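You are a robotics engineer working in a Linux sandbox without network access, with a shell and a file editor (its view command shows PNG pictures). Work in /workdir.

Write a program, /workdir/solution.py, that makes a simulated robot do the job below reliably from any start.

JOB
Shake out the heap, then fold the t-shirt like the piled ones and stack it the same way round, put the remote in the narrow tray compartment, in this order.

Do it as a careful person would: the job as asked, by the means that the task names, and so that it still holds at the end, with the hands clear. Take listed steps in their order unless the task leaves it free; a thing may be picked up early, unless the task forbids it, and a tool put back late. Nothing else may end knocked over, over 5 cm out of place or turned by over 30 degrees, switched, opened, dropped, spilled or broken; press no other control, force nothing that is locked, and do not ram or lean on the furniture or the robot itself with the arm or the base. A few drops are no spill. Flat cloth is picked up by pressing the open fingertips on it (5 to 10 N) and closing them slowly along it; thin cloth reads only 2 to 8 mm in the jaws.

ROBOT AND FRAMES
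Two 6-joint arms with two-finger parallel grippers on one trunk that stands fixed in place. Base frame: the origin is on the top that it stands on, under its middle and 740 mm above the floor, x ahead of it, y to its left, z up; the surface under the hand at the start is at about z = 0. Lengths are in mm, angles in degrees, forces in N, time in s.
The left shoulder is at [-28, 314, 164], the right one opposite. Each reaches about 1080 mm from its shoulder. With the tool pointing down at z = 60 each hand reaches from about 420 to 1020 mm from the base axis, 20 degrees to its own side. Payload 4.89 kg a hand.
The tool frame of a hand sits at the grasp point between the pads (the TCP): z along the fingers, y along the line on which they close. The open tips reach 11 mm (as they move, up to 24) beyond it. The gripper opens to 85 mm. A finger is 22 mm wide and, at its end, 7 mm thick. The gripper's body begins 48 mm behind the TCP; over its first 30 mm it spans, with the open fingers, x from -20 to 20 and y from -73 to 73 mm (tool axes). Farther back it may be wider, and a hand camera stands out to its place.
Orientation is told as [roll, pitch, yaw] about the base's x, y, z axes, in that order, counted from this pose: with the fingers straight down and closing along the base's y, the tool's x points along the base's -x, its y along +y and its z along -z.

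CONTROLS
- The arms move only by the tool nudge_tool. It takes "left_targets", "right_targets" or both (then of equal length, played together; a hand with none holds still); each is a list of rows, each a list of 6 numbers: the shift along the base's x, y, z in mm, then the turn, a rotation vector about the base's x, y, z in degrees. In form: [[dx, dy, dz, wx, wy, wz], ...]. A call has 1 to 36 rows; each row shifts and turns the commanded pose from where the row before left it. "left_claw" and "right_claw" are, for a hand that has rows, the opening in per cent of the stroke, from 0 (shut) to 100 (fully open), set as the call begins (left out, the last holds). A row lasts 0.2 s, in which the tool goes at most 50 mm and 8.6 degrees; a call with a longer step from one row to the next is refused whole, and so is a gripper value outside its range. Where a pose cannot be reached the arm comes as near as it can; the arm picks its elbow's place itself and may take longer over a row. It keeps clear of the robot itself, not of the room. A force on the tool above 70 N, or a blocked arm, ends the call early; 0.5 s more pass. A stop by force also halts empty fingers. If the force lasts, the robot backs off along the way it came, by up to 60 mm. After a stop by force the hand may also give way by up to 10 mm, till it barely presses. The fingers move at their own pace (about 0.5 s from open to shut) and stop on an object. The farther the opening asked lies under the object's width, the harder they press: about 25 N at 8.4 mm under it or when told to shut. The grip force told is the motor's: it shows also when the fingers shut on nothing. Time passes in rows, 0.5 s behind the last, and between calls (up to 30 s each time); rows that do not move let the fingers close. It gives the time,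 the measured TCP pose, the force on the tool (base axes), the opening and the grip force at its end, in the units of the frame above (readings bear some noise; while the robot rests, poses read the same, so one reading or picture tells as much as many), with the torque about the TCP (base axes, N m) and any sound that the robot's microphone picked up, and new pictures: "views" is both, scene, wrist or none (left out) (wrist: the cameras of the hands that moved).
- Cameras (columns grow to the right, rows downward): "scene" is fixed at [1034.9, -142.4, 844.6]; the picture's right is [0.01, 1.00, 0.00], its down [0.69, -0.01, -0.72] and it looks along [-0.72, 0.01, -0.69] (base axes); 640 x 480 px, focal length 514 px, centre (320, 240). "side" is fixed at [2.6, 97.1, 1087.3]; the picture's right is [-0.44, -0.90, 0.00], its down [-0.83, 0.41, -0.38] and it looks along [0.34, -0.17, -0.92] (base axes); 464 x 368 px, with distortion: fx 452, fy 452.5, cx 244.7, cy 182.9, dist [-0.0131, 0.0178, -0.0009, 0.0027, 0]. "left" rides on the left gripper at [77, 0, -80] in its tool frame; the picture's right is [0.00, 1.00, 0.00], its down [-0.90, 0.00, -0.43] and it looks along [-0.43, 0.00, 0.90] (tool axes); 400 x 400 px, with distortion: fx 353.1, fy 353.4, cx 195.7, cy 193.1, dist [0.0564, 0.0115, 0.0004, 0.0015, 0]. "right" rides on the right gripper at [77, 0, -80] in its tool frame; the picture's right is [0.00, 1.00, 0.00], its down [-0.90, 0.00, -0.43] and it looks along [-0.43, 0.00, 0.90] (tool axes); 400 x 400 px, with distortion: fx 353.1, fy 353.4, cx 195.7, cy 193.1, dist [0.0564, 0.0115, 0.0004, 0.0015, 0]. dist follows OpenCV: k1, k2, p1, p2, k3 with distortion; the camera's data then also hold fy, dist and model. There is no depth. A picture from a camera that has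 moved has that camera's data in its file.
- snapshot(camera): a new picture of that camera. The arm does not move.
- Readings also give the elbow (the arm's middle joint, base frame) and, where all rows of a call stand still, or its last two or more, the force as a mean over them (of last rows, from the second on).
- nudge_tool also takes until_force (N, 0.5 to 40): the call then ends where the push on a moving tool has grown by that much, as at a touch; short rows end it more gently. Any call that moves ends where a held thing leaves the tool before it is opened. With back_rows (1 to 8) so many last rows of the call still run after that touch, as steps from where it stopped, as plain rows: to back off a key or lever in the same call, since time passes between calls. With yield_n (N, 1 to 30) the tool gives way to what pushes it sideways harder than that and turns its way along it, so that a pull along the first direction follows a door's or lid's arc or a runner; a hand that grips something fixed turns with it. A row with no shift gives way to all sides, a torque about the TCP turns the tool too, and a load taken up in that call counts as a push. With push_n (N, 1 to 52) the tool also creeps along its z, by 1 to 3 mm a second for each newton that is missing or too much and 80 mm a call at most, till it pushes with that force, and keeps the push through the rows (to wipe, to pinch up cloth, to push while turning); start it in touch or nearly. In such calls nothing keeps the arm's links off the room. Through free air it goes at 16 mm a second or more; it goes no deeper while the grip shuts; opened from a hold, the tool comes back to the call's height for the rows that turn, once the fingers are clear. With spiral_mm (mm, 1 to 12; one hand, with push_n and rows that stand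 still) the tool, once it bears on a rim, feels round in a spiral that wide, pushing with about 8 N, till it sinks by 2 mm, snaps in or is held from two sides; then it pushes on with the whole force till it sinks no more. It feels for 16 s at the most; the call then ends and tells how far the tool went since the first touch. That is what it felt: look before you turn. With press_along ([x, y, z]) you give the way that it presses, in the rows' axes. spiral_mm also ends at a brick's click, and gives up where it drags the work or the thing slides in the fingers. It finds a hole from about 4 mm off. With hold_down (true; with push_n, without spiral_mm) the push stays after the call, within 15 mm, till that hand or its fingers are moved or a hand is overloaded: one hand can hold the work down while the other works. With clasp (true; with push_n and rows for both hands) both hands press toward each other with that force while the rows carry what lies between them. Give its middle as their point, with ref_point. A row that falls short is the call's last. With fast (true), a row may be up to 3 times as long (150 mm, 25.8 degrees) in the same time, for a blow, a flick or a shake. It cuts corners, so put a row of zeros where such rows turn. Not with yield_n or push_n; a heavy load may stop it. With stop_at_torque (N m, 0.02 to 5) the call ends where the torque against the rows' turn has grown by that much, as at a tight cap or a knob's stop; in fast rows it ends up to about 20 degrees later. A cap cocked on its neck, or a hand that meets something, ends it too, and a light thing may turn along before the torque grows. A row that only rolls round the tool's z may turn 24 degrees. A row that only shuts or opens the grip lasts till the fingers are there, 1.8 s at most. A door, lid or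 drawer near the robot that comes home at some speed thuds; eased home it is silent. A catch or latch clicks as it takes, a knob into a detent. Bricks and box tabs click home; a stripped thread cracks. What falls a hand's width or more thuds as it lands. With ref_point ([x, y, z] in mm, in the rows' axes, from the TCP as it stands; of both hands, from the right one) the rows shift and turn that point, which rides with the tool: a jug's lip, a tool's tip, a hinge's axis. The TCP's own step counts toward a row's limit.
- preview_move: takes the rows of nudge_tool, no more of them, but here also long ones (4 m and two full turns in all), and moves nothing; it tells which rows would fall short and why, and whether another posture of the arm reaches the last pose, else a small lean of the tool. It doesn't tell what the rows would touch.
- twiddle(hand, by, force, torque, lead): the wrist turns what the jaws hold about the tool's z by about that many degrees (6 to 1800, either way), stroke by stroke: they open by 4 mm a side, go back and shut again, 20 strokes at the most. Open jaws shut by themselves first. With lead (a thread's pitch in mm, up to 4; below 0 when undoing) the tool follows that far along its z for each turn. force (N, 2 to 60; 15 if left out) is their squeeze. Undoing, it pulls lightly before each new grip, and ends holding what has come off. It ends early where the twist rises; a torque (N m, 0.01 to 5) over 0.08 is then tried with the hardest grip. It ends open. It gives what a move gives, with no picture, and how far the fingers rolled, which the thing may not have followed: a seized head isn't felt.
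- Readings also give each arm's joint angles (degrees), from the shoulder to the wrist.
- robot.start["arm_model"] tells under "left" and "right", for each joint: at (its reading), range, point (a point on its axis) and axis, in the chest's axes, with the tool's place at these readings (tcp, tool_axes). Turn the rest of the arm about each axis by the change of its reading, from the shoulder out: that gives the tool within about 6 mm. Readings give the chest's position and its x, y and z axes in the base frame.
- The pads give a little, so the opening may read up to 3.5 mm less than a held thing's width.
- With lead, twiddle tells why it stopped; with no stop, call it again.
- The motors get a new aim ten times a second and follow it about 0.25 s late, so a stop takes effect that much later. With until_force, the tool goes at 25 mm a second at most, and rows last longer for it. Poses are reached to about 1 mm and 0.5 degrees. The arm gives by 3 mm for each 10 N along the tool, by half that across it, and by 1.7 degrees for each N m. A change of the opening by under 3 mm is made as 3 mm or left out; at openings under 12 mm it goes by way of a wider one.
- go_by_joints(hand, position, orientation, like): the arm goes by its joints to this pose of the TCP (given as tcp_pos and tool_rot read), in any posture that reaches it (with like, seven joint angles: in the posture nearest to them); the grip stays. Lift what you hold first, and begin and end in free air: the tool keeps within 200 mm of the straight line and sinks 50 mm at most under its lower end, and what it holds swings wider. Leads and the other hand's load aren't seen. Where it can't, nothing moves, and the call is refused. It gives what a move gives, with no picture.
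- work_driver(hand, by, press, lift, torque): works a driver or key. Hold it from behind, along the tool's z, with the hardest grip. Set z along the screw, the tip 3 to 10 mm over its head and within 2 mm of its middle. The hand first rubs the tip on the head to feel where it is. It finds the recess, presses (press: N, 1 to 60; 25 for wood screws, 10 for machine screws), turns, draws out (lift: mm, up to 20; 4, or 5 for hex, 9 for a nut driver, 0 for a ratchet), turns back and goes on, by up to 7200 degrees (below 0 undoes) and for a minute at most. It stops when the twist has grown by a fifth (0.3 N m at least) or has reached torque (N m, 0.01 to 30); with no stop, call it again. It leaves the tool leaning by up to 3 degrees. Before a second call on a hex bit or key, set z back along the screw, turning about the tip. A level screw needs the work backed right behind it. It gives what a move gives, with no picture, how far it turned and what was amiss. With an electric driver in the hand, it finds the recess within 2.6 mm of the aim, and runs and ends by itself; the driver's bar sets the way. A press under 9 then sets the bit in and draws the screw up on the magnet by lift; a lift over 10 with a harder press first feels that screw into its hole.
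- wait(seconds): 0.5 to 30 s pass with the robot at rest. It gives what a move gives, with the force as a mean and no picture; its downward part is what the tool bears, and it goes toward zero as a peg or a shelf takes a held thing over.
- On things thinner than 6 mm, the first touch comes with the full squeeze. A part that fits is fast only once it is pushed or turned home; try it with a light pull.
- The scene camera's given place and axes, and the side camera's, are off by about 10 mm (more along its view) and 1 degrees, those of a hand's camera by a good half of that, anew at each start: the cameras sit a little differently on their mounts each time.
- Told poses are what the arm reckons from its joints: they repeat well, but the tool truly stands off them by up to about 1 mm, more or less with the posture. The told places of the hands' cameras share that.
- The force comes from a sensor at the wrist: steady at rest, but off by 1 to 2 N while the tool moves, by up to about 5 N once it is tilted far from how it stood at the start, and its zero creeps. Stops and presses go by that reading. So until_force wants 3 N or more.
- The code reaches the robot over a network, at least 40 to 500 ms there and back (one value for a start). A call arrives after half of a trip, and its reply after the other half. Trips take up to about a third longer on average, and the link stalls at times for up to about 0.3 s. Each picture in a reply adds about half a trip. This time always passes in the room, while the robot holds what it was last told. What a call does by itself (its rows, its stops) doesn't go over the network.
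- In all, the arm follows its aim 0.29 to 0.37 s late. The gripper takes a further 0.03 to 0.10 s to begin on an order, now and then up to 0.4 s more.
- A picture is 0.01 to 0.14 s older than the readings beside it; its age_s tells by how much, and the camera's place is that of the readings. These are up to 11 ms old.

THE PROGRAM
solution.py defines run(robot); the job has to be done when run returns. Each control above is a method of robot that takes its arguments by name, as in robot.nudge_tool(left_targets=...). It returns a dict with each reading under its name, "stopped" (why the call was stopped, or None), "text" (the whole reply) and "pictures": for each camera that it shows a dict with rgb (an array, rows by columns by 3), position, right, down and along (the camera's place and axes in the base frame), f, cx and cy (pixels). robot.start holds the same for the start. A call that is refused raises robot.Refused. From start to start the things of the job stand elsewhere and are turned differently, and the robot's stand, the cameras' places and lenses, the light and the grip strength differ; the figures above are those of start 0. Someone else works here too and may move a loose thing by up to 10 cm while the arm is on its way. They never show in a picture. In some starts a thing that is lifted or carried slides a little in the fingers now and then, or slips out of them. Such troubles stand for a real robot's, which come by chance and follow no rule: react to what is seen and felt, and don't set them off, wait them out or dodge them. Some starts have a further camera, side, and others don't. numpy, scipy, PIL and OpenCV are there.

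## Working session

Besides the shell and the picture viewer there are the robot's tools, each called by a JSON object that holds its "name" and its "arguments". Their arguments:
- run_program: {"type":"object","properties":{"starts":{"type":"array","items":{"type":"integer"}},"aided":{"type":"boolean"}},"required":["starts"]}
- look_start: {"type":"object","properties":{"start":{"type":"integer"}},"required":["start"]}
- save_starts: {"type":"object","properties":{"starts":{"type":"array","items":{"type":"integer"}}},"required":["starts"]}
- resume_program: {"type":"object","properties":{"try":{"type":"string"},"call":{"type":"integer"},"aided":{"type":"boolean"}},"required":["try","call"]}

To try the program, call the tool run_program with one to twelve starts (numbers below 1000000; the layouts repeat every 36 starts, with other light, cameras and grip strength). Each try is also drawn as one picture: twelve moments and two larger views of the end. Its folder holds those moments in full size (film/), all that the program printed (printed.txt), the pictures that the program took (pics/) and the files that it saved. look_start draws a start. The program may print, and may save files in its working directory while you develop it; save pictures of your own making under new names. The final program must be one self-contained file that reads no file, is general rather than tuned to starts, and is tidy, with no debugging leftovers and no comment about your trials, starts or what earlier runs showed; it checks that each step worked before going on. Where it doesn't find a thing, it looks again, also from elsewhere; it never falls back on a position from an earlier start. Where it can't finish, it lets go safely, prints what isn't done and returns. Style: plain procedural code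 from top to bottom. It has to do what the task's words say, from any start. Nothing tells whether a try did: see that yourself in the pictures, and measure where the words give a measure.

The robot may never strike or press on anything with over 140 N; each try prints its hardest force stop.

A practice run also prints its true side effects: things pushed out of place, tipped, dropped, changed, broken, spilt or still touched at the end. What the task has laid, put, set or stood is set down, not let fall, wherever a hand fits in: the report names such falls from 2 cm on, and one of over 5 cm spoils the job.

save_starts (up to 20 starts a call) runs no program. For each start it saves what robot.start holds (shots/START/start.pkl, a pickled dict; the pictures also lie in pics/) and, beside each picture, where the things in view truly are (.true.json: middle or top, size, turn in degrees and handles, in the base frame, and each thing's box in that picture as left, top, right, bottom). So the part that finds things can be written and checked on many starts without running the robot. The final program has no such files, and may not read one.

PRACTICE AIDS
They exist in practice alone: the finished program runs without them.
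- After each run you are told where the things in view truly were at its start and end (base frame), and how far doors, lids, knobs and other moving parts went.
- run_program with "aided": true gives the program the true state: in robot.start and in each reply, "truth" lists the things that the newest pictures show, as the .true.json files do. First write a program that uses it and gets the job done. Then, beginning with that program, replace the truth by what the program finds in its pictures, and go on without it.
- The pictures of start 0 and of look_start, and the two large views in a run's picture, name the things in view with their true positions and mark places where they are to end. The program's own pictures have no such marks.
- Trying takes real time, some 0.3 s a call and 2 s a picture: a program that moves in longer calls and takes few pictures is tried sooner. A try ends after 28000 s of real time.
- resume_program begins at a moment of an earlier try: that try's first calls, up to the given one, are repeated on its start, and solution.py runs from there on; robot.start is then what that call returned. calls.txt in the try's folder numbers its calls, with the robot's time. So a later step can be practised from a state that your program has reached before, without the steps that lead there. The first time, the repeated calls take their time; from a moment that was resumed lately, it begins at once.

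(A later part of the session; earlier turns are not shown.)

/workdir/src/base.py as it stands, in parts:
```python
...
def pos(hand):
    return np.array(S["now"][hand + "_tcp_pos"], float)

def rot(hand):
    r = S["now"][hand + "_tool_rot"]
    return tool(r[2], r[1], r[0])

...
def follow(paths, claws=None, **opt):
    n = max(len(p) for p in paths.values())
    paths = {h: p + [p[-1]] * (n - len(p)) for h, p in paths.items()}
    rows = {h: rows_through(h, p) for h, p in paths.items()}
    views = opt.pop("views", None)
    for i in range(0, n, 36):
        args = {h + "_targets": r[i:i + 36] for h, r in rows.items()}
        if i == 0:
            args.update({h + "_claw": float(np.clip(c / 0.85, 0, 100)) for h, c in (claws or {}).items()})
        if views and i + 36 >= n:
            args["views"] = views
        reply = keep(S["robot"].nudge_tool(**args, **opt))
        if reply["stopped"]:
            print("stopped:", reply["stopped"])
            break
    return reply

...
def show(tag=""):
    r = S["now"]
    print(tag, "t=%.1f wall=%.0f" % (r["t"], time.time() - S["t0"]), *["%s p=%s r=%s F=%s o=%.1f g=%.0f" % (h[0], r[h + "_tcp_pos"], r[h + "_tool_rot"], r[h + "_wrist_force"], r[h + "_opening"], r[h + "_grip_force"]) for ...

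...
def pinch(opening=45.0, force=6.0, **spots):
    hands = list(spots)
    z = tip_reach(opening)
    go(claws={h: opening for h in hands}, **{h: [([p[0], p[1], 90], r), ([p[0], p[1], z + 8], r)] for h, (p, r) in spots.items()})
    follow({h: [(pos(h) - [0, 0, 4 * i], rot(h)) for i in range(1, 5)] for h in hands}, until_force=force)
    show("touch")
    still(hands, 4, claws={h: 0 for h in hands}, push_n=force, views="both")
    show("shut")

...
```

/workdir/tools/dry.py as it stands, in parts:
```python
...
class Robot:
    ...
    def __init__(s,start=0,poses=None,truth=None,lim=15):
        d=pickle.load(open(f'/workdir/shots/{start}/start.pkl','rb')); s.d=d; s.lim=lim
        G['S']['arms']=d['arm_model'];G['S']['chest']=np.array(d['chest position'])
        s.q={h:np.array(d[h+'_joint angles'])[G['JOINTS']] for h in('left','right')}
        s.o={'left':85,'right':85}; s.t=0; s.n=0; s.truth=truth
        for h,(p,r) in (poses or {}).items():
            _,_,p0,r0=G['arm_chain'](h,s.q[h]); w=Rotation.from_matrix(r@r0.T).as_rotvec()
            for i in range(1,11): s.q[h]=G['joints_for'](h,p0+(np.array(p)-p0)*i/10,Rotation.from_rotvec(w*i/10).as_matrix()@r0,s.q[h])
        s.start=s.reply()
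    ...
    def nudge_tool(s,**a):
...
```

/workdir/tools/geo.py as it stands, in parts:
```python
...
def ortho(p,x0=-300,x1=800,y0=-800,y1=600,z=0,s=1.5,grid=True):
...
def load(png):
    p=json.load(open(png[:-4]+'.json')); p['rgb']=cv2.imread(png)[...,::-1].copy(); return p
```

```bash
mkdir -p /workdir/p && cd /workdir && cat > p/10_head.py <<'E'
"""Shake out a heaped t-shirt, fold it, stack it on the pile, and put the remote in the tray."""
import cv2
import numpy as np
from scipy.spatial.transform import Rotation

HANDS = ("left", "right")
SIDE = {"left": 1.0, "right": -1.0}
UP = np.array([0.0, 0.0, 1.0])
FREE = (np.nan, np.nan)
state = {}


class Setback(Exception):
    """A step did not work, and the job has to be taken up again from a fresh look."""


def unit(v):
    return v / np.maximum(np.linalg.norm(v, axis=-1, keepdims=True), 1e-9)


def heading(degrees):
    return np.array([np.cos(np.radians(degrees)), np.sin(np.radians(degrees))])


def bearing(v):
    return np.degrees(np.arctan2(v[1], v[0]))


def across(v):
    return np.array([-v[1], v[0]])


E
cat > p/20_arms.py <<'E'
# ---------------------------------------------------------------- the arms
# A pose is [x, y, z, yaw, lean x, lean y]: the tool points down, is turned by the yaw, and its
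# wrist then leans toward the vector (lean x, lean y) by that vector's length in degrees.

ARM_FOOT = np.array([60.0, -420.0, 164.0])
UPPER_ARM, FOREARM, WRIST_OFFSET, WRIST_LINK, HAND_LENGTH = 425.0, 392.0, 134.0, 100.0, 242.0
WALL_X, TABLE_FRONT = -222.0, 555.0
POLE = np.vstack([np.linspace([0, 0, 80], [-100, 0, 800], 14), [[0, 0, 30], [25, 0, 90], [-60, 0, 80]]])
POLE_RADII = np.r_[np.full(14, 26.0), 52, 35, 40]
LIMBS = [(2, 70), (3, 65), (7, 50), (3, 62), (7, 45), (3, 45), (3, 45), (4, 44), (3, 25), (2, 26), (1, 22), (2, 12)]
RADII = np.repeat([radius for _, radius in LIMBS], [count for count, _ in LIMBS]).astype(float)
LEANS = np.array([(13.0 * (i + j % 2 / 2), 11.3 * j) for i in range(-6, 7) for j in range(-6, 7)])
LEANS = LEANS[np.linalg.norm(LEANS, axis=1) < 67]


def pose_at(xy, z, yaw, lean=FREE):
    return np.array([xy[0], xy[1], z, yaw, lean[0], lean[1]], float)


def swing(lean):
    lean = np.atleast_2d(lean)
    return Rotation.from_rotvec(np.c_[-lean[:, 1], lean[:, 0], np.zeros(len(lean))], degrees=True)


def tool_axes(poses):
    """The tool's axes (columns, in the base frame) for each pose."""
    poses = np.atleast_2d(poses)
    twist = Rotation.from_rotvec(np.outer(poses[:, 3], UP), degrees=True)
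    return (swing(poses[:, 4:]) * twist).as_matrix() * [-1, 1, -1]


def pose_now(hand):
    reading = state["reading"]
    turn = Rotation.from_euler("xyz", reading[hand + "_tool_rot"], degrees=True)
    up = turn.apply(UP)
    lean = unit(up[:2]) * np.degrees(np.arccos(np.clip(up[2], -1, 1)))
    yaw = (swing(lean).inv() * turn).as_rotvec(degrees=True)[0, 2]
    joints = reading[hand + "_joint angles"]
    yaw += 360 * np.round((SIDE[hand] * (joints[6] - joints[0]) - yaw) / 360)
    return np.r_[reading[hand + "_tcp_pos"], yaw, lean]


def least_gap(a, a_radii, b, b_radii):
    """The least distance between two sets of balls."""
    square = (a * a).sum(-1)[..., :, None] + (b * b).sum(-1)[..., None, :] - 2 * a @ np.swapaxes(b, -1, -2)
    return (np.sqrt(np.maximum(square, 0)) - a_radii[:, None] - b_radii).min(axis=(-1, -2))


def arm_shape(hand, poses):
    """For each pose: the arm as balls, and the room in mm that its limits and the fixtures leave it."""
    poses = np.atleast_2d(poses) * [1, -SIDE[hand], 1, -SIDE[hand], 1, -SIDE[hand]]
    tcp, (x, y, z) = poses[:, :3], np.moveaxis(tool_axes(poses), 2, 0)
    wrist = tcp - HAND_LENGTH * z
    away = wrist - ARM_FOOT
    radius = np.hypot(away[:, 0], away[:, 1])
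    pan = np.arctan2(away[:, 1], away[:, 0]) - np.arcsin(WRIST_OFFSET / np.maximum(radius, WRIST_OFFSET))
    ahead = np.c_[np.cos(pan), np.sin(pan), np.zeros(len(pan))]
    aside = np.cross(UP, ahead)
    out = unit(np.cross(z, aside))
    fore = wrist - WRIST_LINK * out - WRIST_OFFSET * aside
    span = np.linalg.norm(fore - ARM_FOOT, axis=1)
    bend = np.arccos(np.clip((span ** 2 + UPPER_ARM ** 2 - FOREARM ** 2) / (2 * span * UPPER_ARM), -1, 1))
    lift = np.arctan2(fore[:, 2] - ARM_FOOT[2], ((fore - ARM_FOOT) * ahead).sum(1)) + bend
    elbow = ARM_FOOT + UPPER_ARM * (np.cos(lift)[:, None] * ahead + np.sin(lift)[:, None] * UP)
    foot = np.broadcast_to(ARM_FOOT, tcp.shape)
    ends = [(foot - 100 * UP, foot), (foot, foot + 153 * aside), (foot + 138 * aside, elbow + 138 * aside),
            (elbow + 153 * aside, elbow), (elbow + 7 * aside, fore + 7 * aside), (fore, fore + 134 * aside),
            (wrist - 110 * out, wrist), (wrist - 10 * z, tcp - 95 * z),
            (tcp - 55 * z - 32 * y, tcp - 55 * z + 32 * y), (tcp + 55 * x - 110 * z, tcp + 85 * x - 92 * z),
            (tcp - 52 * x - 100 * z,) * 2, (tcp - 22 * y, tcp + 22 * y)]
    balls = np.concatenate([np.linspace(*pair, count, axis=1) for pair, (count, _) in zip(ends, LIMBS)], axis=1)
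    balls *= [1, -SIDE[hand], 1]

    roll = np.degrees(np.arctan2((np.cross(x, out) * z).sum(1), -(x * out).sum(1)))
    roll += 360 * np.round((np.degrees(pan) - poses[:, 3] - roll) / 360)
    limb, size = balls[:, 5:], RADII[5:]
    cabinet = np.maximum(0, (limb - [530, -570, 230]) * [-1, 1, 1])
    table = np.maximum(0, limb[:, :-8, ::2] - [TABLE_FRONT, 0])
    room = np.min([
        (limb[..., 0] - size).min(1) - WALL_X + 10,
        (np.linalg.norm(cabinet, axis=2) - size).min(1),
        (np.linalg.norm(table, axis=2) - size[:-8]).min(1) + 15,
        least_gap(limb, size, POLE, POLE_RADII) + 10,
        least_gap(balls[:, :12], RADII[:12], balls[:, 25:], RADII[25:]),
        least_gap(balls[:, 15:25], RADII[15:25], balls[:, 32:], RADII[32:]) + 10,
        1.5 * (UPPER_ARM + FOREARM + 8 - span), span - 125, radius - 150,
        3 * (177 - np.abs(roll)), 300 * (0.99 - np.abs((z * aside).sum(1)) ** 2)], axis=0)
    return balls, room


def crowding(room):
    """What it costs to leave an arm so little room."""
    return (np.maximum(0, 55 - room) / 12) ** 2 + 8 * np.maximum(0, 28 - room)


def room_for(paths):
    """The least room left along paths of equal length; a hand without one stays where it is."""
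    shapes = {hand: arm_shape(hand, paths.get(hand, pose_now(hand))) for hand in HANDS}
    between = least_gap(shapes["left"][0], RADII, shapes["right"][0], RADII)
    return np.min([between] + [shapes[hand][1] for hand in paths], axis=0)


def best_poses(options):
    """From {hand: (poses, costs)}, the poses that suit the arms best together, and their cost."""
    kept = {}
    for hand in HANDS:
        poses, costs = options.get(hand, (pose_now(hand)[None], np.zeros(1)))
        balls, room = arm_shape(hand, poses)
        costs = costs + crowding(room) * (hand in options)
        order = np.argsort(costs)[:24]
        kept[hand] = poses[order], balls[order], costs[order]
    gaps = least_gap(kept["left"][1][:, None], RADII, kept["right"][1][None], RADII)
    total = kept["left"][2][:, None] + kept["right"][2] + crowding(gaps)
    pick = dict(zip(HANDS, np.unravel_index(total.argmin(), total.shape)))
    return {hand: kept[hand][0][pick[hand]] for hand in options}, total.min()


def cheapest_chain(costs, leans):
    """Picks one lean for each key pose, so that the costs and the changes of lean stay low."""
    total, came_from = costs[0], []
    for k in range(1, len(costs)):
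        steps = total[:, None] + ((leans[k - 1][:, None] - leans[k][None]) ** 2).sum(2) / 250
        came_from.append(steps.argmin(0))
        total = steps.min(0) + costs[k]
    chain = [total.argmin()]
    for back in came_from[::-1]:
        chain.append(back[chain[-1]])
    return chain[::-1]


def plan(ways, step=48.0, loose=False):
    """Rows of poses along each hand's waypoints. Leans are chosen where a waypoint leaves them FREE,
    on the way to such a waypoint, and with loose on the way to all."""
    keys = {hand: [pose_now(hand)] for hand in ways}
    given = {hand: [True] for hand in ways}
    for k in range(max(map(len, ways.values()))):
        legs = {hand: (keys[hand][-1], way[min(k, len(way) - 1)]) for hand, way in ways.items()}
        length = max(max(np.linalg.norm((b - a)[:3]) / step, np.linalg.norm(np.nan_to_num(b - a)[3:]) / 8)
                     for a, b in legs.values())
        count = max(1, int(np.ceil(length / 2)))
        for hand, (a, b) in legs.items():
            ends = np.where(np.isnan(a), b, a), b
            keys[hand] += list(np.linspace(*ends, count + 1)[1:])
            fixed = not np.isnan(b[4])
            given[hand] += [fixed and not loose and not np.isnan(a[4])] * (count - 1) + [fixed]

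    choices, balls, costs = {}, {}, {}
    for hand in ways:
        choices[hand] = [key[None] if fixed else np.c_[np.tile(key[:4], (len(LEANS), 1)), LEANS]
                         for key, fixed in zip(keys[hand], given[hand])]
        cuts = np.cumsum([len(c) for c in choices[hand]])[:-1]
        every = np.vstack(choices[hand])
        shape, room = arm_shape(hand, every)
        balls[hand] = np.split(shape, cuts)
        costs[hand] = np.split(crowding(room) + (every[:, 4:] ** 2).sum(1) / 1500, cuts)
    chosen = {hand: [arm_shape(hand, pose_now(hand))[0][0]] * len(keys[next(iter(ways))])
              for hand in HANDS if hand not in ways}
    for hand in list(ways) * len(ways):
        other = chosen.get(HANDS[hand == "left"])
        extra = [0 if other is None else crowding(least_gap(b, RADII, other[k], RADII))
                 for k, b in enumerate(balls[hand])]
        chain = cheapest_chain([c + e for c, e in zip(costs[hand], extra)], [c[:, 4:] for c in choices[hand]])
        chosen[hand] = [b[i] for b, i in zip(balls[hand], chain)]
        keys[hand] = [c[i] for c, i in zip(choices[hand], chain)]

    paths = {hand: [] for hand in ways}
    for k in range(1, len(keys[next(iter(ways))])):
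        legs = [keys[hand][k] - keys[hand][k - 1] for hand in ways]
        count = max(1, *[int(np.ceil(max(np.linalg.norm(d[:3]) / step, turn_between(keys[hand][k - 1:k + 1]) / 8.2)
                                     - 1e-6)) for hand, d in zip(ways, legs)])
        for hand in ways:
            paths[hand] += list(np.linspace(keys[hand][k - 1], keys[hand][k], count + 1)[1:])
    return {hand: np.array(path) for hand, path in paths.items()}


def turns_along(poses):
    axes = Rotation.from_matrix(tool_axes(np.array(poses)))
    return (axes[1:] * axes[:-1].inv()).as_rotvec(degrees=True)


def turn_between(pair):
    return np.linalg.norm(turns_along(pair)[0])


def play(paths, jaws=None, **options):
    """Runs rows of poses. jaws gives openings in mm."""
    count = len(next(iter(paths.values())))
    for first in range(0, count, 36):
        call = dict(options)
        for hand, path in paths.items():
            poses = np.vstack([pose_now(hand) if first == 0 else path[first - 1], path[first:first + 36]])
            call[hand + "_targets"] = np.c_[np.diff(poses[:, :3], axis=0), turns_along(poses)].tolist()
            if first == 0 and hand in (jaws or {}):
                call[hand + "_claw"] = min(100.0, jaws[hand] / 0.85)
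        state["reading"] = state["robot"].nudge_tool(**call)
        if state["reading"]["stopped"]:
            break
    return state["reading"]


def move(ways, jaws=None, step=48.0, loose=False, **options):
    """Takes the hands along their waypoints, and makes sure that they got to the end."""
    paths = plan(ways, step, loose)
    if room_for(paths).min() < min(12, room_for({hand: pose_now(hand) for hand in ways}).min() - 3):
        raise Setback("the arms have no room for the move")
    reading = play(paths, jaws, **options)
    miss = max(np.linalg.norm(pose_now(hand)[:3] - path[-1, :3]) for hand, path in paths.items())
    if miss > 12 and "until_force" not in options:
        raise Setback("a move fell short: %s" % (reading["stopped"] or "out of reach"))
    return reading


def rest(hands, jaws=None, rows=1, **options):
    return play({hand: np.tile(pose_now(hand), (rows, 1)) for hand in hands}, jaws, **options)


def shifted(pose, xy=(0, 0), z=0.0):
    return pose + np.r_[xy, z, 0, 0, 0]


def opening(hand):
    return state["reading"][hand + "_opening"]


E
cat > /tmp/t.py <<'E'
import pickle,time
exec(open('/workdir/p/10_head.py').read()+open('/workdir/p/20_arms.py').read())
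G={}; exec(open('/workdir/src/base.py').read()+open('/workdir/src/kin.py').read(),G)
d=pickle.load(open('/workdir/shots/0/start.pkl','rb')); state['reading']=d
G['S']['arms']=d['arm_model'];G['S']['chest']=np.array(d['chest position'])
np.set_printoptions(suppress=True,precision=1,linewidth=160)
for h in HANDS:
    print(pose_now(h), arm_shape(h,pose_now(h))[1], arm_shape(h,pose_now(h))[0][0,[15,21,24,27]], d[h+'_elbow'])
    q=np.array(d[h+'_joint angles'])[G['JOINTS']]
    for P in ([400,0,200,60,20,-30],[300,-100*SIDE[h],100,-70,-20,10],[575,SIDE[h]*0-150,20,-SIDE[h]*50,55,SIDE[h]*45]):
        P=np.array(P,float); qq=q.copy(); P0=pose_now(h)
        for t in np.linspace(0,1,12):
            PP=P0+(P-P0)*t; qq=G['joints_for'](h,PP[:3],tool_axes(PP)[0],qq)
        b,room=arm_shape(h,P); pts=G['arm_chain'](h,qq)[0]
        print(qq,room,b[0,15],pts[2],b[0,21],pts[3])
t=time.time(); p=plan({'left':[pose_at((200,350),290,-90),pose_at((410,350),70,-90)],'right':[pose_at((400,-100),290,90),pose_at((200,190),290,90),pose_at((410,190),70,90)]}); print(time.time()-t)
print(np.c_[p['left'],p['right'],room_for(p)])
E
python3 /tmp/t.py
```

```text
[387.4 -27.4 339.6   0.1   0.   -0.1] [87.4] [[ 91.1 384.9 586.5]
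 [392.  133.8 581.7]
 [310.6  36.3 581.7]
 [387.4 -27.8 581.6]] [91.0, 385.0, 587.0]
[ 40.8  28.7  73.6  67.3  99.1 103.7] [101.8] [210.  281.3 536.7] [210.2 281.3 536.7] [500.   31.1 453.1] [500.1  31.1 453.1]
[ 56.4  16.3 119.6 155.6 100.9 -15.5] [77.1] [120.2 316.8 571.9] [120.3 316.9 572. ] [271.2  89.9 290.2] [271.3  89.9 290.3]
[ 22.1  65.3  49.2  60.   33.9 -58.6] [74.] [415.1 268.6 341.9] [415.2 268.7 341.9] [745.9 134.5 179.9] [745.9 134.6 179.8]
[ 457.9 -413.   276.5    0.     0.     0. ] [80.5] [[ -45.2 -377.1  573.6]
 [ 322.5 -501.3  518.5]
 [ 363.2 -381.   518.5]
 [ 457.9 -413.   518.5]] [-45.0, -377.0, 574.0]
[ 20.7   6.6 109.8 107.1  55.  -42.3] [88.4] [ 103.1 -396.2  586.2] [ 103.1 -396.1  586.4] [ 431.6 -272.2  411.8] [ 431.6 -272.1  411.9]
[ 61.   21.4 105.9 128.3 112.3 130.8] [78.8] [ 129.2 -280.6  559.6] [ 129.1 -280.6  559.8] [280.3  -7.8 322.1] [280.2  -7.9 322.1]
[ -0.8  52.2  74.5  60.4  53.9 -74.8] [74.] [ 396.  -417.3  424.3] [ 396.1 -417.3  424.4] [ 710.3 -421.4  190.1] [ 710.4 -421.4  190.1]
0.16220641136169434
[[ 371.8    4.1  335.5   -7.4    0.    -0.   453.1 -386.9  277.6    7.5    0.     0.    81.4]
 [ 356.2   35.5  331.3  -14.9    0.     0.   448.2 -360.8  278.8   15.     0.     0.    81.2]
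 [ 340.5   67.   327.2  -22.4    0.     0.   443.4 -334.8  279.9   22.5    0.     0.    79.3]
 [ 324.9   98.4  323.1  -29.9    0.     0.   438.6 -308.7  281.    30.     0.     0.    66.8]
 [ 314.5  119.4  320.3  -34.9    4.3    0.   435.4 -291.3  281.8   35.     0.     0.    61.6]
 [ 304.1  140.3  317.6  -39.9    8.7    0.   432.2 -273.9  282.5   40.     0.     0.    58. ]
 [ 293.7  161.3  314.8  -44.9   13.     0.   428.9 -256.5  283.2   45.     0.     0.    56. ]
 [ 283.3  182.3  312.   -50.    17.3    0.   425.7 -239.1  284.    50.     0.     0.    55.8]
 [ 272.9  203.2  309.3  -55.    21.7    0.   422.5 -221.7  284.8   55.     0.     0.    57.7]
 [ 262.5  224.2  306.5  -60.    26.     0.   419.3 -204.3  285.5   60.     0.     0.    61.5]
 [ 252.1  245.2  303.8  -65.    28.2   -3.8  416.1 -186.9  286.2   65.     0.     0.    60.2]
 [ 241.6  266.1  301.   -70.    30.3   -7.5  412.9 -169.6  287.    70.     0.     0.    58.9]
 [ 231.2  287.1  298.3  -75.    32.5  -11.3  409.6 -152.2  287.8   75.     0.     0.    57.5]
 [ 220.8  308.1  295.5  -80.    34.7  -15.1  406.4 -134.8  288.5   80.     0.     0.    56. ]
 [ 210.4  329.   292.8  -85.    36.8  -18.8  403.2 -117.4  289.2   85.     0.     0.    54.4]
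 [ 200.   350.   290.   -90.    39.   -22.6  400.  -100.   290.    90.     0.     0.    52.8]
 [ 226.2  350.   262.5  -90.    35.8  -17.   375.   -63.8  290.    90.     0.     0.    66.3]
 [ 252.5  350.   235.   -90.    32.5  -11.3  350.   -27.5  290.    90.     0.     0.    74.5]
 [ 278.8  350.   207.5  -90.    26.   -11.3  325.     8.8  290.    90.     0.     0.    77.3]
 [ 305.   350.   180.   -90.    19.5  -11.3  300.    45.   290.    90.     0.     0.    83.1]
 [ 331.2  350.   152.5  -90.    16.2   -5.7  275.    81.2  290.    90.     0.     0.    86.4]
 [ 357.5  350.   125.   -90.    13.     0.   250.   117.5  290.    90.     0.     0.    84.7]
 [ 383.8  350.    97.5  -90.    13.     0.   225.   153.8  290.    90.     3.2   -5.7   84.1]
 [ 410.   350.    70.   -90.    13.     0.   200.   190.   290.    90.     6.5  -11.3   68.3]
 [ 410.   350.    70.   -90.    13.     0.   226.2  190.   262.5   90.     6.5  -11.3   84.1]
 [ 410.   350.    70.   -90.    13.     0.   252.5  190.   235.    90.     6.5  -11.3   79.4]
 [ 410.   350.    70.   -90.    13.     0.   278.8  190.   207.5   90.     6.5  -11.3   64.3]
 [ 410.   350.    70.   -90.    13.     0.   305.   190.   180.    90.     6.5  -11.3   59.3]
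 [ 410.   350.    70.   -90.    13.     0.   331.2  190.   152.5   90.     6.5  -11.3   65.5]
 [ 410.   350.    70.   -90.    13.     0.   357.5  190.   125.    90.     6.5  -11.3   74.7]
 [ 410.   350.    70.   -90.    13.     0.   383.8  190.    97.5   90.     3.2  -17.    61.5]
 [ 410.   350.    70.   -90.    13.     0.   410.   190.    70.    90.     0.   -22.6   58. ]]
```

```bash
cd /workdir && ls runs/006_start0/pics | tail -8; tail -4 runs/006_start0/printed.txt; python3 - <<'E'
import sys,glob; sys.path.insert(0,'tools')
from geo import *; from mont import mont
f=sorted(glob.glob('runs/006_start0/pics/*_right.png'))[-1]
p=load(f)
a=ortho(p,60,640,-420,120,z=3,s=0.5)
cv2.imwrite('viz/a.png',a)
E
```

```text
035_scene.json
035_scene.png
038_right.json
038_right.png
038_scene.json
038_scene.png
039_side.json
039_side.png
down | t=72.9 wall=172 | l p=[479.7, 30.6, 29.0] r=[35.4, 0.0, -179.7] F=[-1.2, -0.1, -1.9] o=4.8 g=24 | r p=[181.4, 29.2, 27.6] r=[-35.1, 0.1, 0.1] F=[1.9, 0.3, 2.2] o=3.6 g=5
   own [[495, 12, 7], [168, 20, 16], [164, -290, 7], [561, -242, -53]] neck [394.0, -331.0, 2.0] open 0.82 top 28.0 ctr [363.0, -159.0, 5.0]
end | t=78.9 wall=190 | l p=[449.8, 249.1, 349.1] r=[-0.1, 0.4, -90.3] F=[-0.1, 0.2, -0.7] o=24.9 g=0 | r p=[379.9, -159.9, 499.2] r=[0.1, 25.0, -0.1] F=[-1.1, -0.7, -1.7] o=85.1 g=0
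   own [[492, 9, 7], [192, 33, 21], [163, -286, 7], [575, -243, -52]] neck [394.0, -332.0, 2.0] open 0.83 top 27.0 ctr [366.0, -158.0, 5.0]
```

View /workdir/viz/a.png

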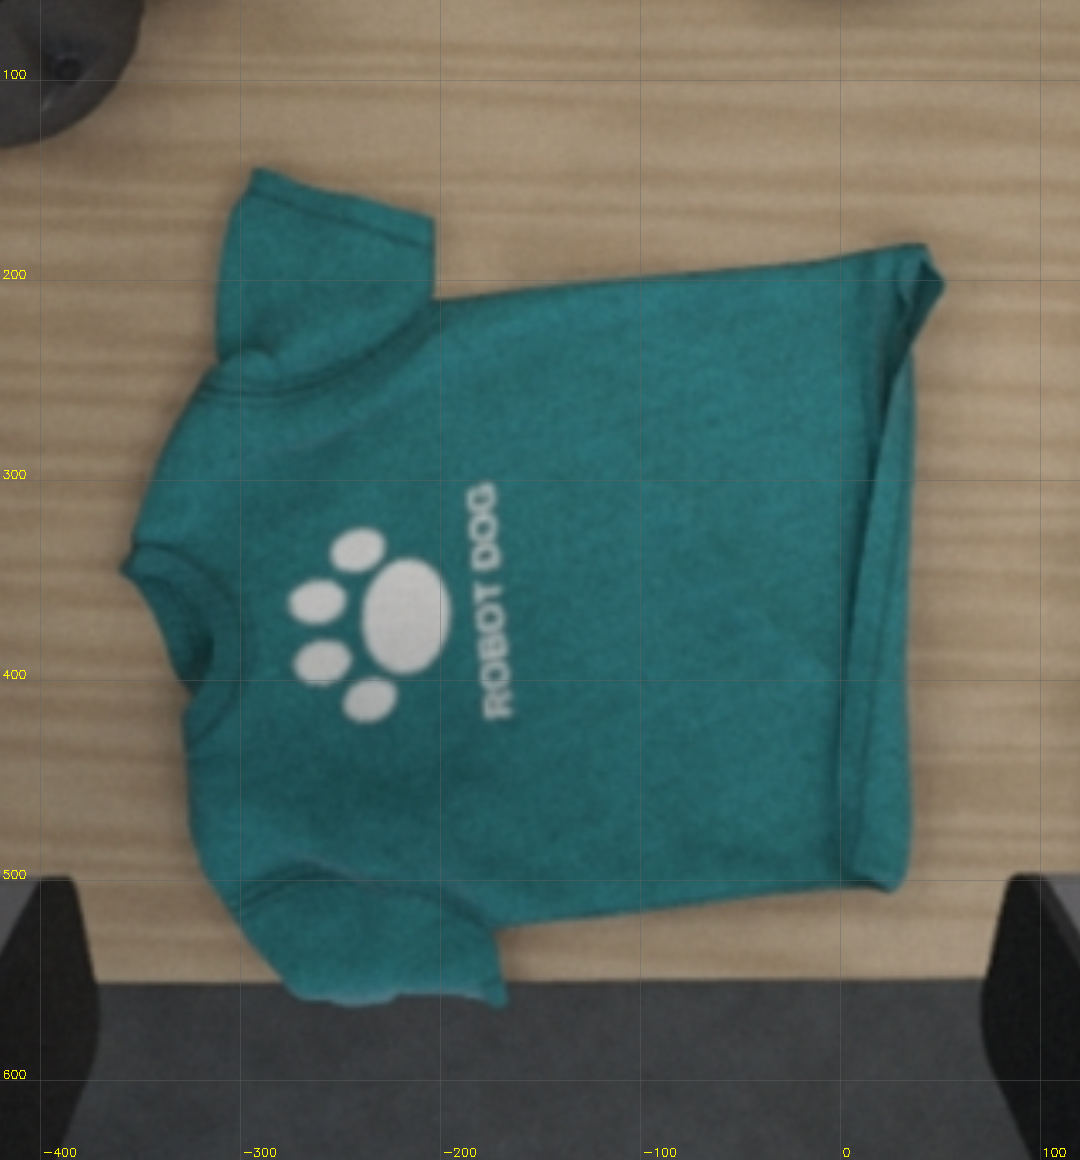

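```bash
cd /workdir && cat > p/30_hands.py <<'E'
# ---------------------------------------------------------------- the hands

PINCH_OPENING = 36.0
PARKED = {"left": pose_at((430, 330), 300, -40, (0, 0)), "right": pose_at((450, -480), 330, 40, (0, 0))}


def tip_reach(width):
    """How far the fingertips stand beyond the TCP at this opening."""
    return np.sqrt(57.0 ** 2 - (width / 2 - 6) ** 2) - 32.7


def travel(goals, jaws=None, clear=130.0, then=None, **options):
    """Takes empty hands up, across and down to their goals, and on to the poses in then."""
    ways = {}
    for hand, goal in goals.items():
        here = pose_now(hand)
        ways[hand] = [shifted(here, z=max(0, clear - here[2])), shifted(goal, z=max(0, clear - goal[2])), goal]
        ways[hand] += [then[hand]] if then else []
    return move(ways, jaws, loose=True, **options)


def pinch_options(hand, spot, closing):
    """Poses that set the open fingertips on the table at the spot, closing along that bearing."""
    poses, costs = [], []
    yaw_now = pose_now(hand)[3]
    for twist in (0, -15, 15):
        side = heading(closing + twist + 90)
        for tilt in (0, -12, 12, -24, 24, -35, 35, -45, 45):
            sine, cosine = np.sin(np.radians(tilt)), np.cos(np.radians(tilt))
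            xy = spot + side * (tip_reach(PINCH_OPENING) * sine - 6 * np.sign(tilt))
            z = tip_reach(PINCH_OPENING) * cosine + 11 * abs(sine)
            for turn in (-360, -180, 0, 180):
                yaw = (closing + 90) % 180 + twist + turn
                poses.append(pose_at(xy, z, yaw, side * tilt))
                costs.append(tilt ** 2 / 300 + twist ** 2 / 100 + abs(yaw - yaw_now) / 150 + (yaw / 150) ** 2)
    return np.array(poses), np.array(costs)


def press_down(goals, force=7.0):
    """Lowers the fingertips until each hand presses on the cloth or is at its goal."""
    pending = dict(goals)
    for _ in goals:
        paths = {hand: np.linspace(pose_now(hand), goal, 5)[1:] for hand, goal in pending.items()}
        stopped = play(paths, until_force=force)["stopped"] or ""
        pending = {hand: goal for hand, goal in pending.items() if hand not in stopped}
        if not stopped or not pending:
            break


def pinch(spots, force=7.0):
    """Pinches cloth off the table at {hand: (spot, bearing along which the jaws close)}."""
    goals, _ = best_poses({hand: pinch_options(hand, *spot) for hand, spot in spots.items()})
    travel({hand: shifted(goal, z=60) for hand, goal in goals.items()}, dict.fromkeys(goals, PINCH_OPENING),
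           then={hand: shifted(goal, z=11) for hand, goal in goals.items()})
    press_down({hand: shifted(goal, z=-1) for hand, goal in goals.items()}, force)
    note("touch")
    rest(goals, dict.fromkeys(goals, 0.0), views="wrist")
    note("shut")
    weak = [hand for hand in goals if state["reading"][hand + "_grip_force"] < 12]
    if weak:
        play({hand: [shifted(pose_now(hand), z=2)] for hand in weak}, dict.fromkeys(weak, 12.0))
        note("eased")
        rest(weak, dict.fromkeys(weak, 0.0))
        note("again")


E
cat > p/dev.py <<'E'
import time as _time


def truth():
    t = state["reading"].get("truth") or []
    for thing in t if isinstance(t, list) else t.get("things", []):
        if "teal" in thing["name"]:
            return thing


def note(tag=""):
    r = state["reading"]
    w = _time.time() - state.setdefault("wall", _time.time())
    print(tag, "t=%.1f w=%.0f" % (r["t"], w), *["%s %s F=%s o=%.1f g=%.0f" % (h[0], np.round(pose_now(h)).astype(int).tolist(), r[h + "_wrist_force"], r[h + "_opening"], r[h + "_grip_force"]) for h in HANDS], r["stopped"] or "", sep=" | ")
    t = truth()
    if t and r.get("pictures"):
        print("      own", [[int(v) for v in c] for c in t["own_corners"]], "neck", t["neck"], "open", t["lies_open"], "top", t["top_z"])


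E
cat > p/e8.py <<'E'
def photo(tag, y=-160):
    travel({"left": PARKED["left"], "right": pose_at((420, y), 450, 0, (25, 0))}, {"left": 30, "right": 85}, views="both")
    note(tag)
    return truth()


def pair(centre, z, angle, width, yaws):
    return {h: pose_at(np.array(centre) + SIDE[h] * heading(angle) * width / 2, z, yaws[h] + angle) for h in HANDS}


def carry(stations, **k):
    return move({h: [s[h] for s in stations] for h in HANDS}, **k)


def flip(point, normal, ends=0, lift=0.8):
    ways = {}
    for h in HANDS:
        here = pose_now(h)
        r = (here[:2] - point) @ normal
        ways[h] = [pose_at(here[:2] - normal * r * (1 - np.cos(a)), here[2] + 9 * a / np.pi + max(40, lift * r) * np.sin(a), here[3]) for a in np.radians([50, 95, 140, 180])]
    move(ways, step=36, views="scene"); note("flipped")
    rest(HANDS, dict.fromkeys(HANDS, 20.0))
    move({h: [shifted(pose_now(h), -normal * 22, 12), shifted(pose_now(h), -normal * 30, 60)] for h in HANDS})


def run(robot):
    state.update(robot=robot, reading=robot.start)
    note("begin")
    pinch({"left": (np.array([197.0, 22]), 3), "right": (np.array([491.0, 13]), 3)})
    width = np.linalg.norm(pose_now("left")[:2] - pose_now("right")[:2]) + 20
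    yaws = {h: pose_now(h)[3] - 180 for h in HANDS}
    carry([pair((360, -80), 200, 170, width, yaws), pair((430, -150), 450, 130, width, yaws), pair((470, -150), 470, 90, width, yaws)], views="scene"); note("up")
    base = {h: pose_now(h) for h in HANDS}
    flick = [(50, 50), (50, 50), (-20, -10), (-20, -10)] * 2 + [(0, 0)] * 3
    play({h: np.array([shifted(base[h], (dx, 0), dz) for dx, dz in flick]) for h in HANDS}, fast=True, views="scene"); note("shaken")
    carry([pair((620, -150), 420, 90, width, yaws), pair((560, -150), 330, 90, width, yaws), pair((400, -150), 170, 90, width, yaws), pair((260, -150), 50, 90, width, yaws), pair((205, -150), 30, 90, width, yaws)], views="scene"); note("laid")
    rest(HANDS, dict.fromkeys(HANDS, 22.0))
    move({h: [shifted(pose_now(h), (-8, SIDE[h] * 8), 40)] for h in HANDS})
    t = photo("flat")
    own = np.array(t["own_corners"])[:, :2]
    hem = own[:2][np.argsort(own[:2, 1])]; sleeve = own[2:][np.argsort(own[2:, 1])]
    u = unit(np.array(t["neck"][:2]) - hem.mean(0)); v = across(u); mid = hem.mean(0)
    for k, s in ((1, 1), (0, -1)):
        spots = [(hem[k] - s * 6 * v + 8 * u, bearing(v)), (sleeve[k] - s * 4 * v - 14 * u, bearing(v))]
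        best = min(({"left": spots[i], "right": spots[1 - i]} for i in (0, 1)), key=lambda d: best_poses({h: pinch_options(h, *d[h]) for h in HANDS})[1])
        pinch(best)
        flip(mid + s * 93 * v, s * v)
        photo("side")
E
cat > mk.sh <<'E'
#!/bin/bash
cd /workdir/p; cat "$@" > ../solution.py
E
chmod +x mk.sh; ./mk.sh 10_head.py dev.py 20_arms.py 30_hands.py e8.py
cat > /tmp/d.py <<'E'
import sys; sys.path.insert(0,'/workdir/tools')
import dry, numpy as np
G=dry.G
M={}; exec(open('/workdir/solution.py').read(),M)
r=dry.Robot(0,{'left':([450,250,350],G['tool'](-90)),'right':([380,-160,500],G['tool'](0,25))},truth=[{'name':'teal','own_corners':[[200,0,0],[200,-300,0],[510,70,0],[510,-370,0]],'neck':[570,-150,0],'lies_open':1,'top_z':1}],lim=25)
M['run'](r)
E
python3 /tmp/d.py | grep -v own
```

```text
begin | t=0.0 w=-0 | l [450, 250, 350, -90, 0, 0] F=[0.0, 0.0, 0.0] o=85.0 g=0 | r [380, -160, 500, 0, 25, 0] F=[0.0, 0.0, 0.0] o=85.0 g=0 | 
touch | t=7.6 w=0 | l [197, 22, 25, -87, 0, 0] F=[0.0, 0.0, 0.0] o=36.0 g=0 | r [491, 13, 25, -87, 0, 0] F=[0.0, 0.0, 0.0] o=36.0 g=0 | the force on the tool changed by as much as was asked
shut | t=8.6 w=0 | l [197, 22, 25, -87, 0, 0] F=[0.0, 0.0, 0.0] o=4.0 g=25 | r [491, 13, 25, -87, 0, 0] F=[0.0, 0.0, 0.0] o=4.0 g=25 | 
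up | t=13.8 w=1 | l [470, 7, 470, -177, 0, 0] F=[0.0, 0.0, 0.0] o=4.0 g=25 | r [470, -307, 470, -177, 0, -23] F=[0.0, 0.0, 0.0] o=4.0 g=25 | 
shaken | t=16.8 w=1 | l [470, 7, 470, -177, 0, 0] F=[0.0, 0.0, 0.0] o=4.0 g=25 | r [470, -307, 470, -177, 0, -23] F=[0.0, 0.0, 0.0] o=4.0 g=25 | 
laid | t=21.6 w=1 | l [205, 7, 30, -177, 0, 0] F=[0.0, 0.0, 0.0] o=4.0 g=25 | r [205, -307, 30, -177, 33, -11] F=[0.0, 0.0, 0.0] o=4.0 g=25 | 
  !! call 10 {'right wall': (23, array([ 197., -315.,  130.])), 'right self': (21, array([ 197., -315.,  130.]))}
flat | t=31.0 w=1 | l [430, 330, 300, -40, 0, 0] F=[0.0, 0.0, 0.0] o=30.0 g=0 | r [420, -160, 450, 0, 25, 0] F=[0.0, 0.0, 0.0] o=85.0 g=0 | 
touch | t=37.8 w=1 | l [208, -6, 25, 0, 0, 0] F=[0.0, 0.0, 0.0] o=36.0 g=0 | r [496, 66, 25, 0, 0, 0] F=[0.0, 0.0, 0.0] o=36.0 g=0 | the force on the tool changed by as much as was asked
shut | t=38.8 w=1 | l [208, -6, 25, 0, 0, 0] F=[0.0, 0.0, 0.0] o=4.0 g=25 | r [496, 66, 25, 0, 0, 0] F=[0.0, 0.0, 0.0] o=4.0 g=25 | 
flipped | t=42.4 w=2 | l [208, -108, 34, 0, 0, 0] F=[0.0, 0.0, 0.0] o=4.0 g=25 | r [496, -180, 34, 0, 0, 0] F=[0.0, 0.0, 0.0] o=4.0 g=25 | 
side | t=48.4 w=2 | l [430, 330, 300, -40, 0, 0] F=[0.0, 0.0, 0.0] o=30.0 g=0 | r [420, -160, 450, 0, 25, 0] F=[0.0, 0.0, 0.0] o=85.0 g=0 | 
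touch | t=57.2 w=2 | l [211, -294, 28, -180, 24, 0] F=[0.0, 0.0, 0.0] o=36.0 g=0 | r [495, -366, 27, 0, 12, 0] F=[0.0, 0.0, 0.0] o=36.0 g=0 | the force on the tool changed by as much as was asked
shut | t=58.2 w=2 | l [211, -294, 28, -180, 24, 0] F=[0.0, 0.0, 0.0] o=4.0 g=25 | r [495, -366, 27, 0, 12, 0] F=[0.0, 0.0, 0.0] o=4.0 g=25 | 
flipped | t=62.0 w=2 | l [211, -192, 37, -180, 7, 11] F=[0.0, 0.0, 0.0] o=4.0 g=25 | r [495, -120, 36, 0, 7, 11] F=[0.0, 0.0, 0.0] o=4.0 g=25 | 
side | t=69.4 w=2 | l [430, 330, 300, -40, 0, 0] F=[0.0, 0.0, 0.0] o=30.0 g=0 | r [420, -160, 450, 0, 25, 0] F=[0.0, 0.0, 0.0] o=85.0 g=0 | 
```

```bash
cd /workdir && python3 - <<'E'
s=open('p/30_hands.py').read()
s=s.replace("""        ways[hand] = [shifted(here, z=max(0, clear - here[2])), shifted(goal, z=max(0, clear - goal[2])), goal]
""","""        ways[hand] = [pose_at(here, max(clear, here[2]), here[3]), pose_at(goal, max(clear, goal[2]), goal[3]), goal]
        if goal[2] >= clear:
            ways[hand][1] = goal
""")
s=s.replace("def pinch_options(hand, spot, closing):","def pinch_options(hand, spot, closing, liked_yaw=0.0):").replace("(yaw / 150) ** 2","((yaw - liked_yaw) / 110) ** 2")
open('p/30_hands.py','w').write(s)
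s=open('p/e8.py').read()
s=s.replace("22]), 3)","22]), 3, 90)").replace("13]), 3)","13]), 3, 90)").replace("hem[k] - s * 6 * v + 8 * u","hem[k] - 3 * u").replace("sleeve[k] - s * 4 * v - 14 * u","sleeve[k] - 8 * u")
open('p/e8.py','w').write(s)
s=open('p/20_arms.py').read()
s=s.replace("""        count = max(1, *[int(np.ceil(max(np.linalg.norm(d[:3]) / step, turn_between(keys[hand][k - 1:k + 1]) / 8.2)
                                     - 1e-6)) for hand, d in zip(ways, legs)])
        for hand in ways:
            paths[hand] += list(np.linspace(keys[hand][k - 1], keys[hand][k], count + 1)[1:])
""","""        count = int(np.ceil(max(max(np.linalg.norm((b - a)[:3]) / step, np.linalg.norm(turns_along([a, b])) / 8.2)
                                for a, b in legs.values()) - 0.01))
        for hand, (a, b) in legs.items():
            paths[hand] += list(np.linspace(a, b, max(count, not paths[hand]) + 1)[1:])
""").replace("        legs = [keys[hand][k] - keys[hand][k - 1] for hand in ways]\n","        legs = {hand: keys[hand][k - 1:k + 1] for hand in ways}\n").replace('''def turn_between(pair):
    return np.linalg.norm(turns_along(pair)[0])


''','')
open('p/20_arms.py','w').write(s)
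E
./mk.sh 10_head.py dev.py 20_arms.py 30_hands.py e8.py; python3 /tmp/d.py | grep -v own; cat runs/006_start0/calls.txt | tail -3
```

```text
begin | t=0.0 w=-0 | l [450, 250, 350, -90, 0, 0] F=[0.0, 0.0, 0.0] o=85.0 g=0 | r [380, -160, 500, 0, 25, 0] F=[0.0, 0.0, 0.0] o=85.0 g=0 | 
touch | t=9.8 w=0 | l [197, 22, 25, 93, 0, 0] F=[0.0, 0.0, 0.0] o=36.0 g=0 | r [491, 13, 25, 93, 0, 0] F=[0.0, 0.0, 0.0] o=36.0 g=0 | the force on the tool changed by as much as was asked
shut | t=10.8 w=0 | l [197, 22, 25, 93, 0, 0] F=[0.0, 0.0, 0.0] o=4.0 g=25 | r [491, 13, 25, 93, 0, 0] F=[0.0, 0.0, 0.0] o=4.0 g=25 | 
up | t=15.6 w=0 | l [470, 7, 470, 3, 0, 0] F=[0.0, 0.0, 0.0] o=4.0 g=25 | r [470, -307, 470, 3, 0, 0] F=[0.0, 0.0, 0.0] o=4.0 g=25 | 
shaken | t=18.6 w=1 | l [470, 7, 470, 3, 0, 0] F=[0.0, 0.0, 0.0] o=4.0 g=25 | r [470, -307, 470, 3, 0, 0] F=[0.0, 0.0, 0.0] o=4.0 g=25 | 
laid | t=23.4 w=1 | l [205, 7, 30, 3, 0, 0] F=[0.0, 0.0, 0.0] o=4.0 g=25 | r [205, -307, 30, 3, 13, 23] F=[0.0, 0.0, 0.0] o=4.0 g=25 | 
  !! call 9 {'right wall': (12, array([ 197., -315.,   70.])), 'right self': (21, array([ 197., -315.,   70.]))}
  !! call 10 {'right wall': (19, array([ 197., -315.,  100.]))}
flat | t=28.6 w=1 | l [430, 330, 300, -40, 0, 0] F=[0.0, 0.0, 0.0] o=30.0 g=0 | r [420, -160, 450, 0, 25, 0] F=[0.0, 0.0, 0.0] o=85.0 g=0 | 
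touch | t=35.6 w=1 | l [196, 0, 27, 0, 12, 0] F=[0.0, 0.0, 0.0] o=36.0 g=0 | r [502, 70, 25, 0, 0, 0] F=[0.0, 0.0, 0.0] o=36.0 g=0 | the force on the tool changed by as much as was asked
shut | t=36.6 w=1 | l [196, 0, 27, 0, 12, 0] F=[0.0, 0.0, 0.0] o=4.0 g=25 | r [502, 70, 25, 0, 0, 0] F=[0.0, 0.0, 0.0] o=4.0 g=25 | 
flipped | t=40.2 w=1 | l [196, -114, 36, 0, 0, 0] F=[0.0, 0.0, 0.0] o=4.0 g=25 | r [502, -184, 34, 0, 0, 0] F=[0.0, 0.0, 0.0] o=4.0 g=25 | 
side | t=46.0 w=1 | l [430, 330, 300, -40, 0, 0] F=[0.0, 0.0, 0.0] o=30.0 g=0 | r [420, -160, 450, 0, 25, 0] F=[0.0, 0.0, 0.0] o=85.0 g=0 | 
  !! call 19 {'arms': (23, array([ 207., -300.,  130.]))}
touch | t=54.8 w=2 | l [207, -300, 26, 0, 45, 0] F=[0.0, 0.0, 0.0] o=36.0 g=0 | r [505, -370, 28, 0, 24, 0] F=[0.0, 0.0, 0.0] o=36.0 g=0 | the force on the tool changed by as much as was asked
shut | t=55.8 w=2 | l [207, -300, 26, 0, 45, 0] F=[0.0, 0.0, 0.0] o=4.0 g=25 | r [505, -370, 28, 0, 24, 0] F=[0.0, 0.0, 0.0] o=4.0 g=25 | 
flipped | t=59.8 w=2 | l [207, -186, 35, 0, 7, 11] F=[0.0, 0.0, 0.0] o=4.0 g=25 | r [505, -116, 36, 0, 7, 11] F=[0.0, 0.0, 0.0] o=4.0 g=25 | 
side | t=65.8 w=2 | l [430, 330, 300, -40, 0, 0] F=[0.0, 0.0, 0.0] o=30.0 g=0 | r [420, -160, 450, 0, 25, 0] F=[0.0, 0.0, 0.0] o=85.0 g=0 | 
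27 77.6 s nudge_tool
28 78.9 s nudge_tool
29 79.0 s snapshot
```

```bash
cd /workdir && python3 - <<'E'
s=open('p/30_hands.py').read()
s=s.replace("liked_yaw=0.0","liked_yaw=None").replace("""            costs.append(tilt ** 2 / 300 + twist ** 2 / 100 + abs(yaw - yaw_now) / 150 + ((yaw - liked_yaw) / 110) ** 2)""","""            turning = abs(yaw - yaw_now) / 180 if liked_yaw is None else ((yaw - liked_yaw) / 70) ** 2
                costs.append(tilt ** 2 / 300 + twist ** 2 / 100 + turning)""")
open('p/30_hands.py','w').write(s)
s=open('p/e8.py').read()
s=s.replace("[shifted(pose_now(h), (-8, SIDE[h] * 8), 40)]","[pose_at(pose_now(h)[:2] + (0, SIDE[h] * 6), 70, pose_now(h)[3])]")
open('p/e8.py','w').write(s)
E
./mk.sh 10_head.py dev.py 20_arms.py 30_hands.py e8.py; python3 /tmp/d.py | grep -v own | cut -c1-170
```

```text
begin | t=0.0 w=-0 | l [450, 250, 350, -90, 0, 0] F=[0.0, 0.0, 0.0] o=85.0 g=0 | r [380, -160, 500, 0, 25, 0] F=[0.0, 0.0, 0.0] o=85.0 g=0 | 
touch | t=9.8 w=0 | l [197, 22, 25, 93, 0, 0] F=[0.0, 0.0, 0.0] o=36.0 g=0 | r [491, 13, 25, 93, 0, 0] F=[0.0, 0.0, 0.0] o=36.0 g=0 | the force on the tool changed by as 
shut | t=10.8 w=0 | l [197, 22, 25, 93, 0, 0] F=[0.0, 0.0, 0.0] o=4.0 g=25 | r [491, 13, 25, 93, 0, 0] F=[0.0, 0.0, 0.0] o=4.0 g=25 | 
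up | t=15.6 w=0 | l [470, 7, 470, 3, 0, 0] F=[0.0, 0.0, 0.0] o=4.0 g=25 | r [470, -307, 470, 3, 0, 0] F=[0.0, 0.0, 0.0] o=4.0 g=25 | 
shaken | t=18.6 w=0 | l [470, 7, 470, 3, 0, 0] F=[0.0, 0.0, 0.0] o=4.0 g=25 | r [470, -307, 470, 3, 0, 0] F=[0.0, 0.0, 0.0] o=4.0 g=25 | 
laid | t=23.4 w=1 | l [205, 7, 30, 3, 0, 0] F=[0.0, 0.0, 0.0] o=4.0 g=25 | r [205, -307, 30, 3, 13, 23] F=[0.0, 0.0, 0.0] o=4.0 g=25 | 
flat | t=28.8 w=1 | l [430, 330, 300, -40, 0, 0] F=[0.0, 0.0, 0.0] o=30.0 g=0 | r [420, -160, 450, 0, 25, 0] F=[0.0, 0.0, 0.0] o=85.0 g=0 | 
touch | t=35.8 w=1 | l [196, 0, 27, 0, 12, 0] F=[0.0, 0.0, 0.0] o=36.0 g=0 | r [502, 70, 25, 0, 0, 0] F=[0.0, 0.0, 0.0] o=36.0 g=0 | the force on the tool changed by as m
shut | t=36.8 w=1 | l [196, 0, 27, 0, 12, 0] F=[0.0, 0.0, 0.0] o=4.0 g=25 | r [502, 70, 25, 0, 0, 0] F=[0.0, 0.0, 0.0] o=4.0 g=25 | 
flipped | t=40.4 w=1 | l [196, -114, 36, 0, 0, 0] F=[0.0, 0.0, 0.0] o=4.0 g=25 | r [502, -184, 34, 0, 0, 0] F=[0.0, 0.0, 0.0] o=4.0 g=25 | 
side | t=46.2 w=1 | l [430, 330, 300, -40, 0, 0] F=[0.0, 0.0, 0.0] o=30.0 g=0 | r [420, -160, 450, 0, 25, 0] F=[0.0, 0.0, 0.0] o=85.0 g=0 | 
touch | t=55.4 w=2 | l [204, -300, 27, -180, 35, 0] F=[0.0, 0.0, 0.0] o=36.0 g=0 | r [505, -370, 28, 0, 24, 0] F=[0.0, 0.0, 0.0] o=36.0 g=0 | the force on the tool change
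shut | t=56.4 w=2 | l [204, -300, 27, -180, 35, 0] F=[0.0, 0.0, 0.0] o=4.0 g=25 | r [505, -370, 28, 0, 24, 0] F=[0.0, 0.0, 0.0] o=4.0 g=25 | 
flipped | t=60.0 w=2 | l [204, -186, 36, -180, 13, 0] F=[0.0, 0.0, 0.0] o=4.0 g=25 | r [505, -116, 36, 0, 0, 0] F=[0.0, 0.0, 0.0] o=4.0 g=25 | 
side | t=67.2 w=2 | l [430, 330, 300, -40, 0, 0] F=[0.0, 0.0, 0.0] o=30.0 g=0 | r [420, -160, 450, 0, 25, 0] F=[0.0, 0.0, 0.0] o=85.0 g=0 | 
```

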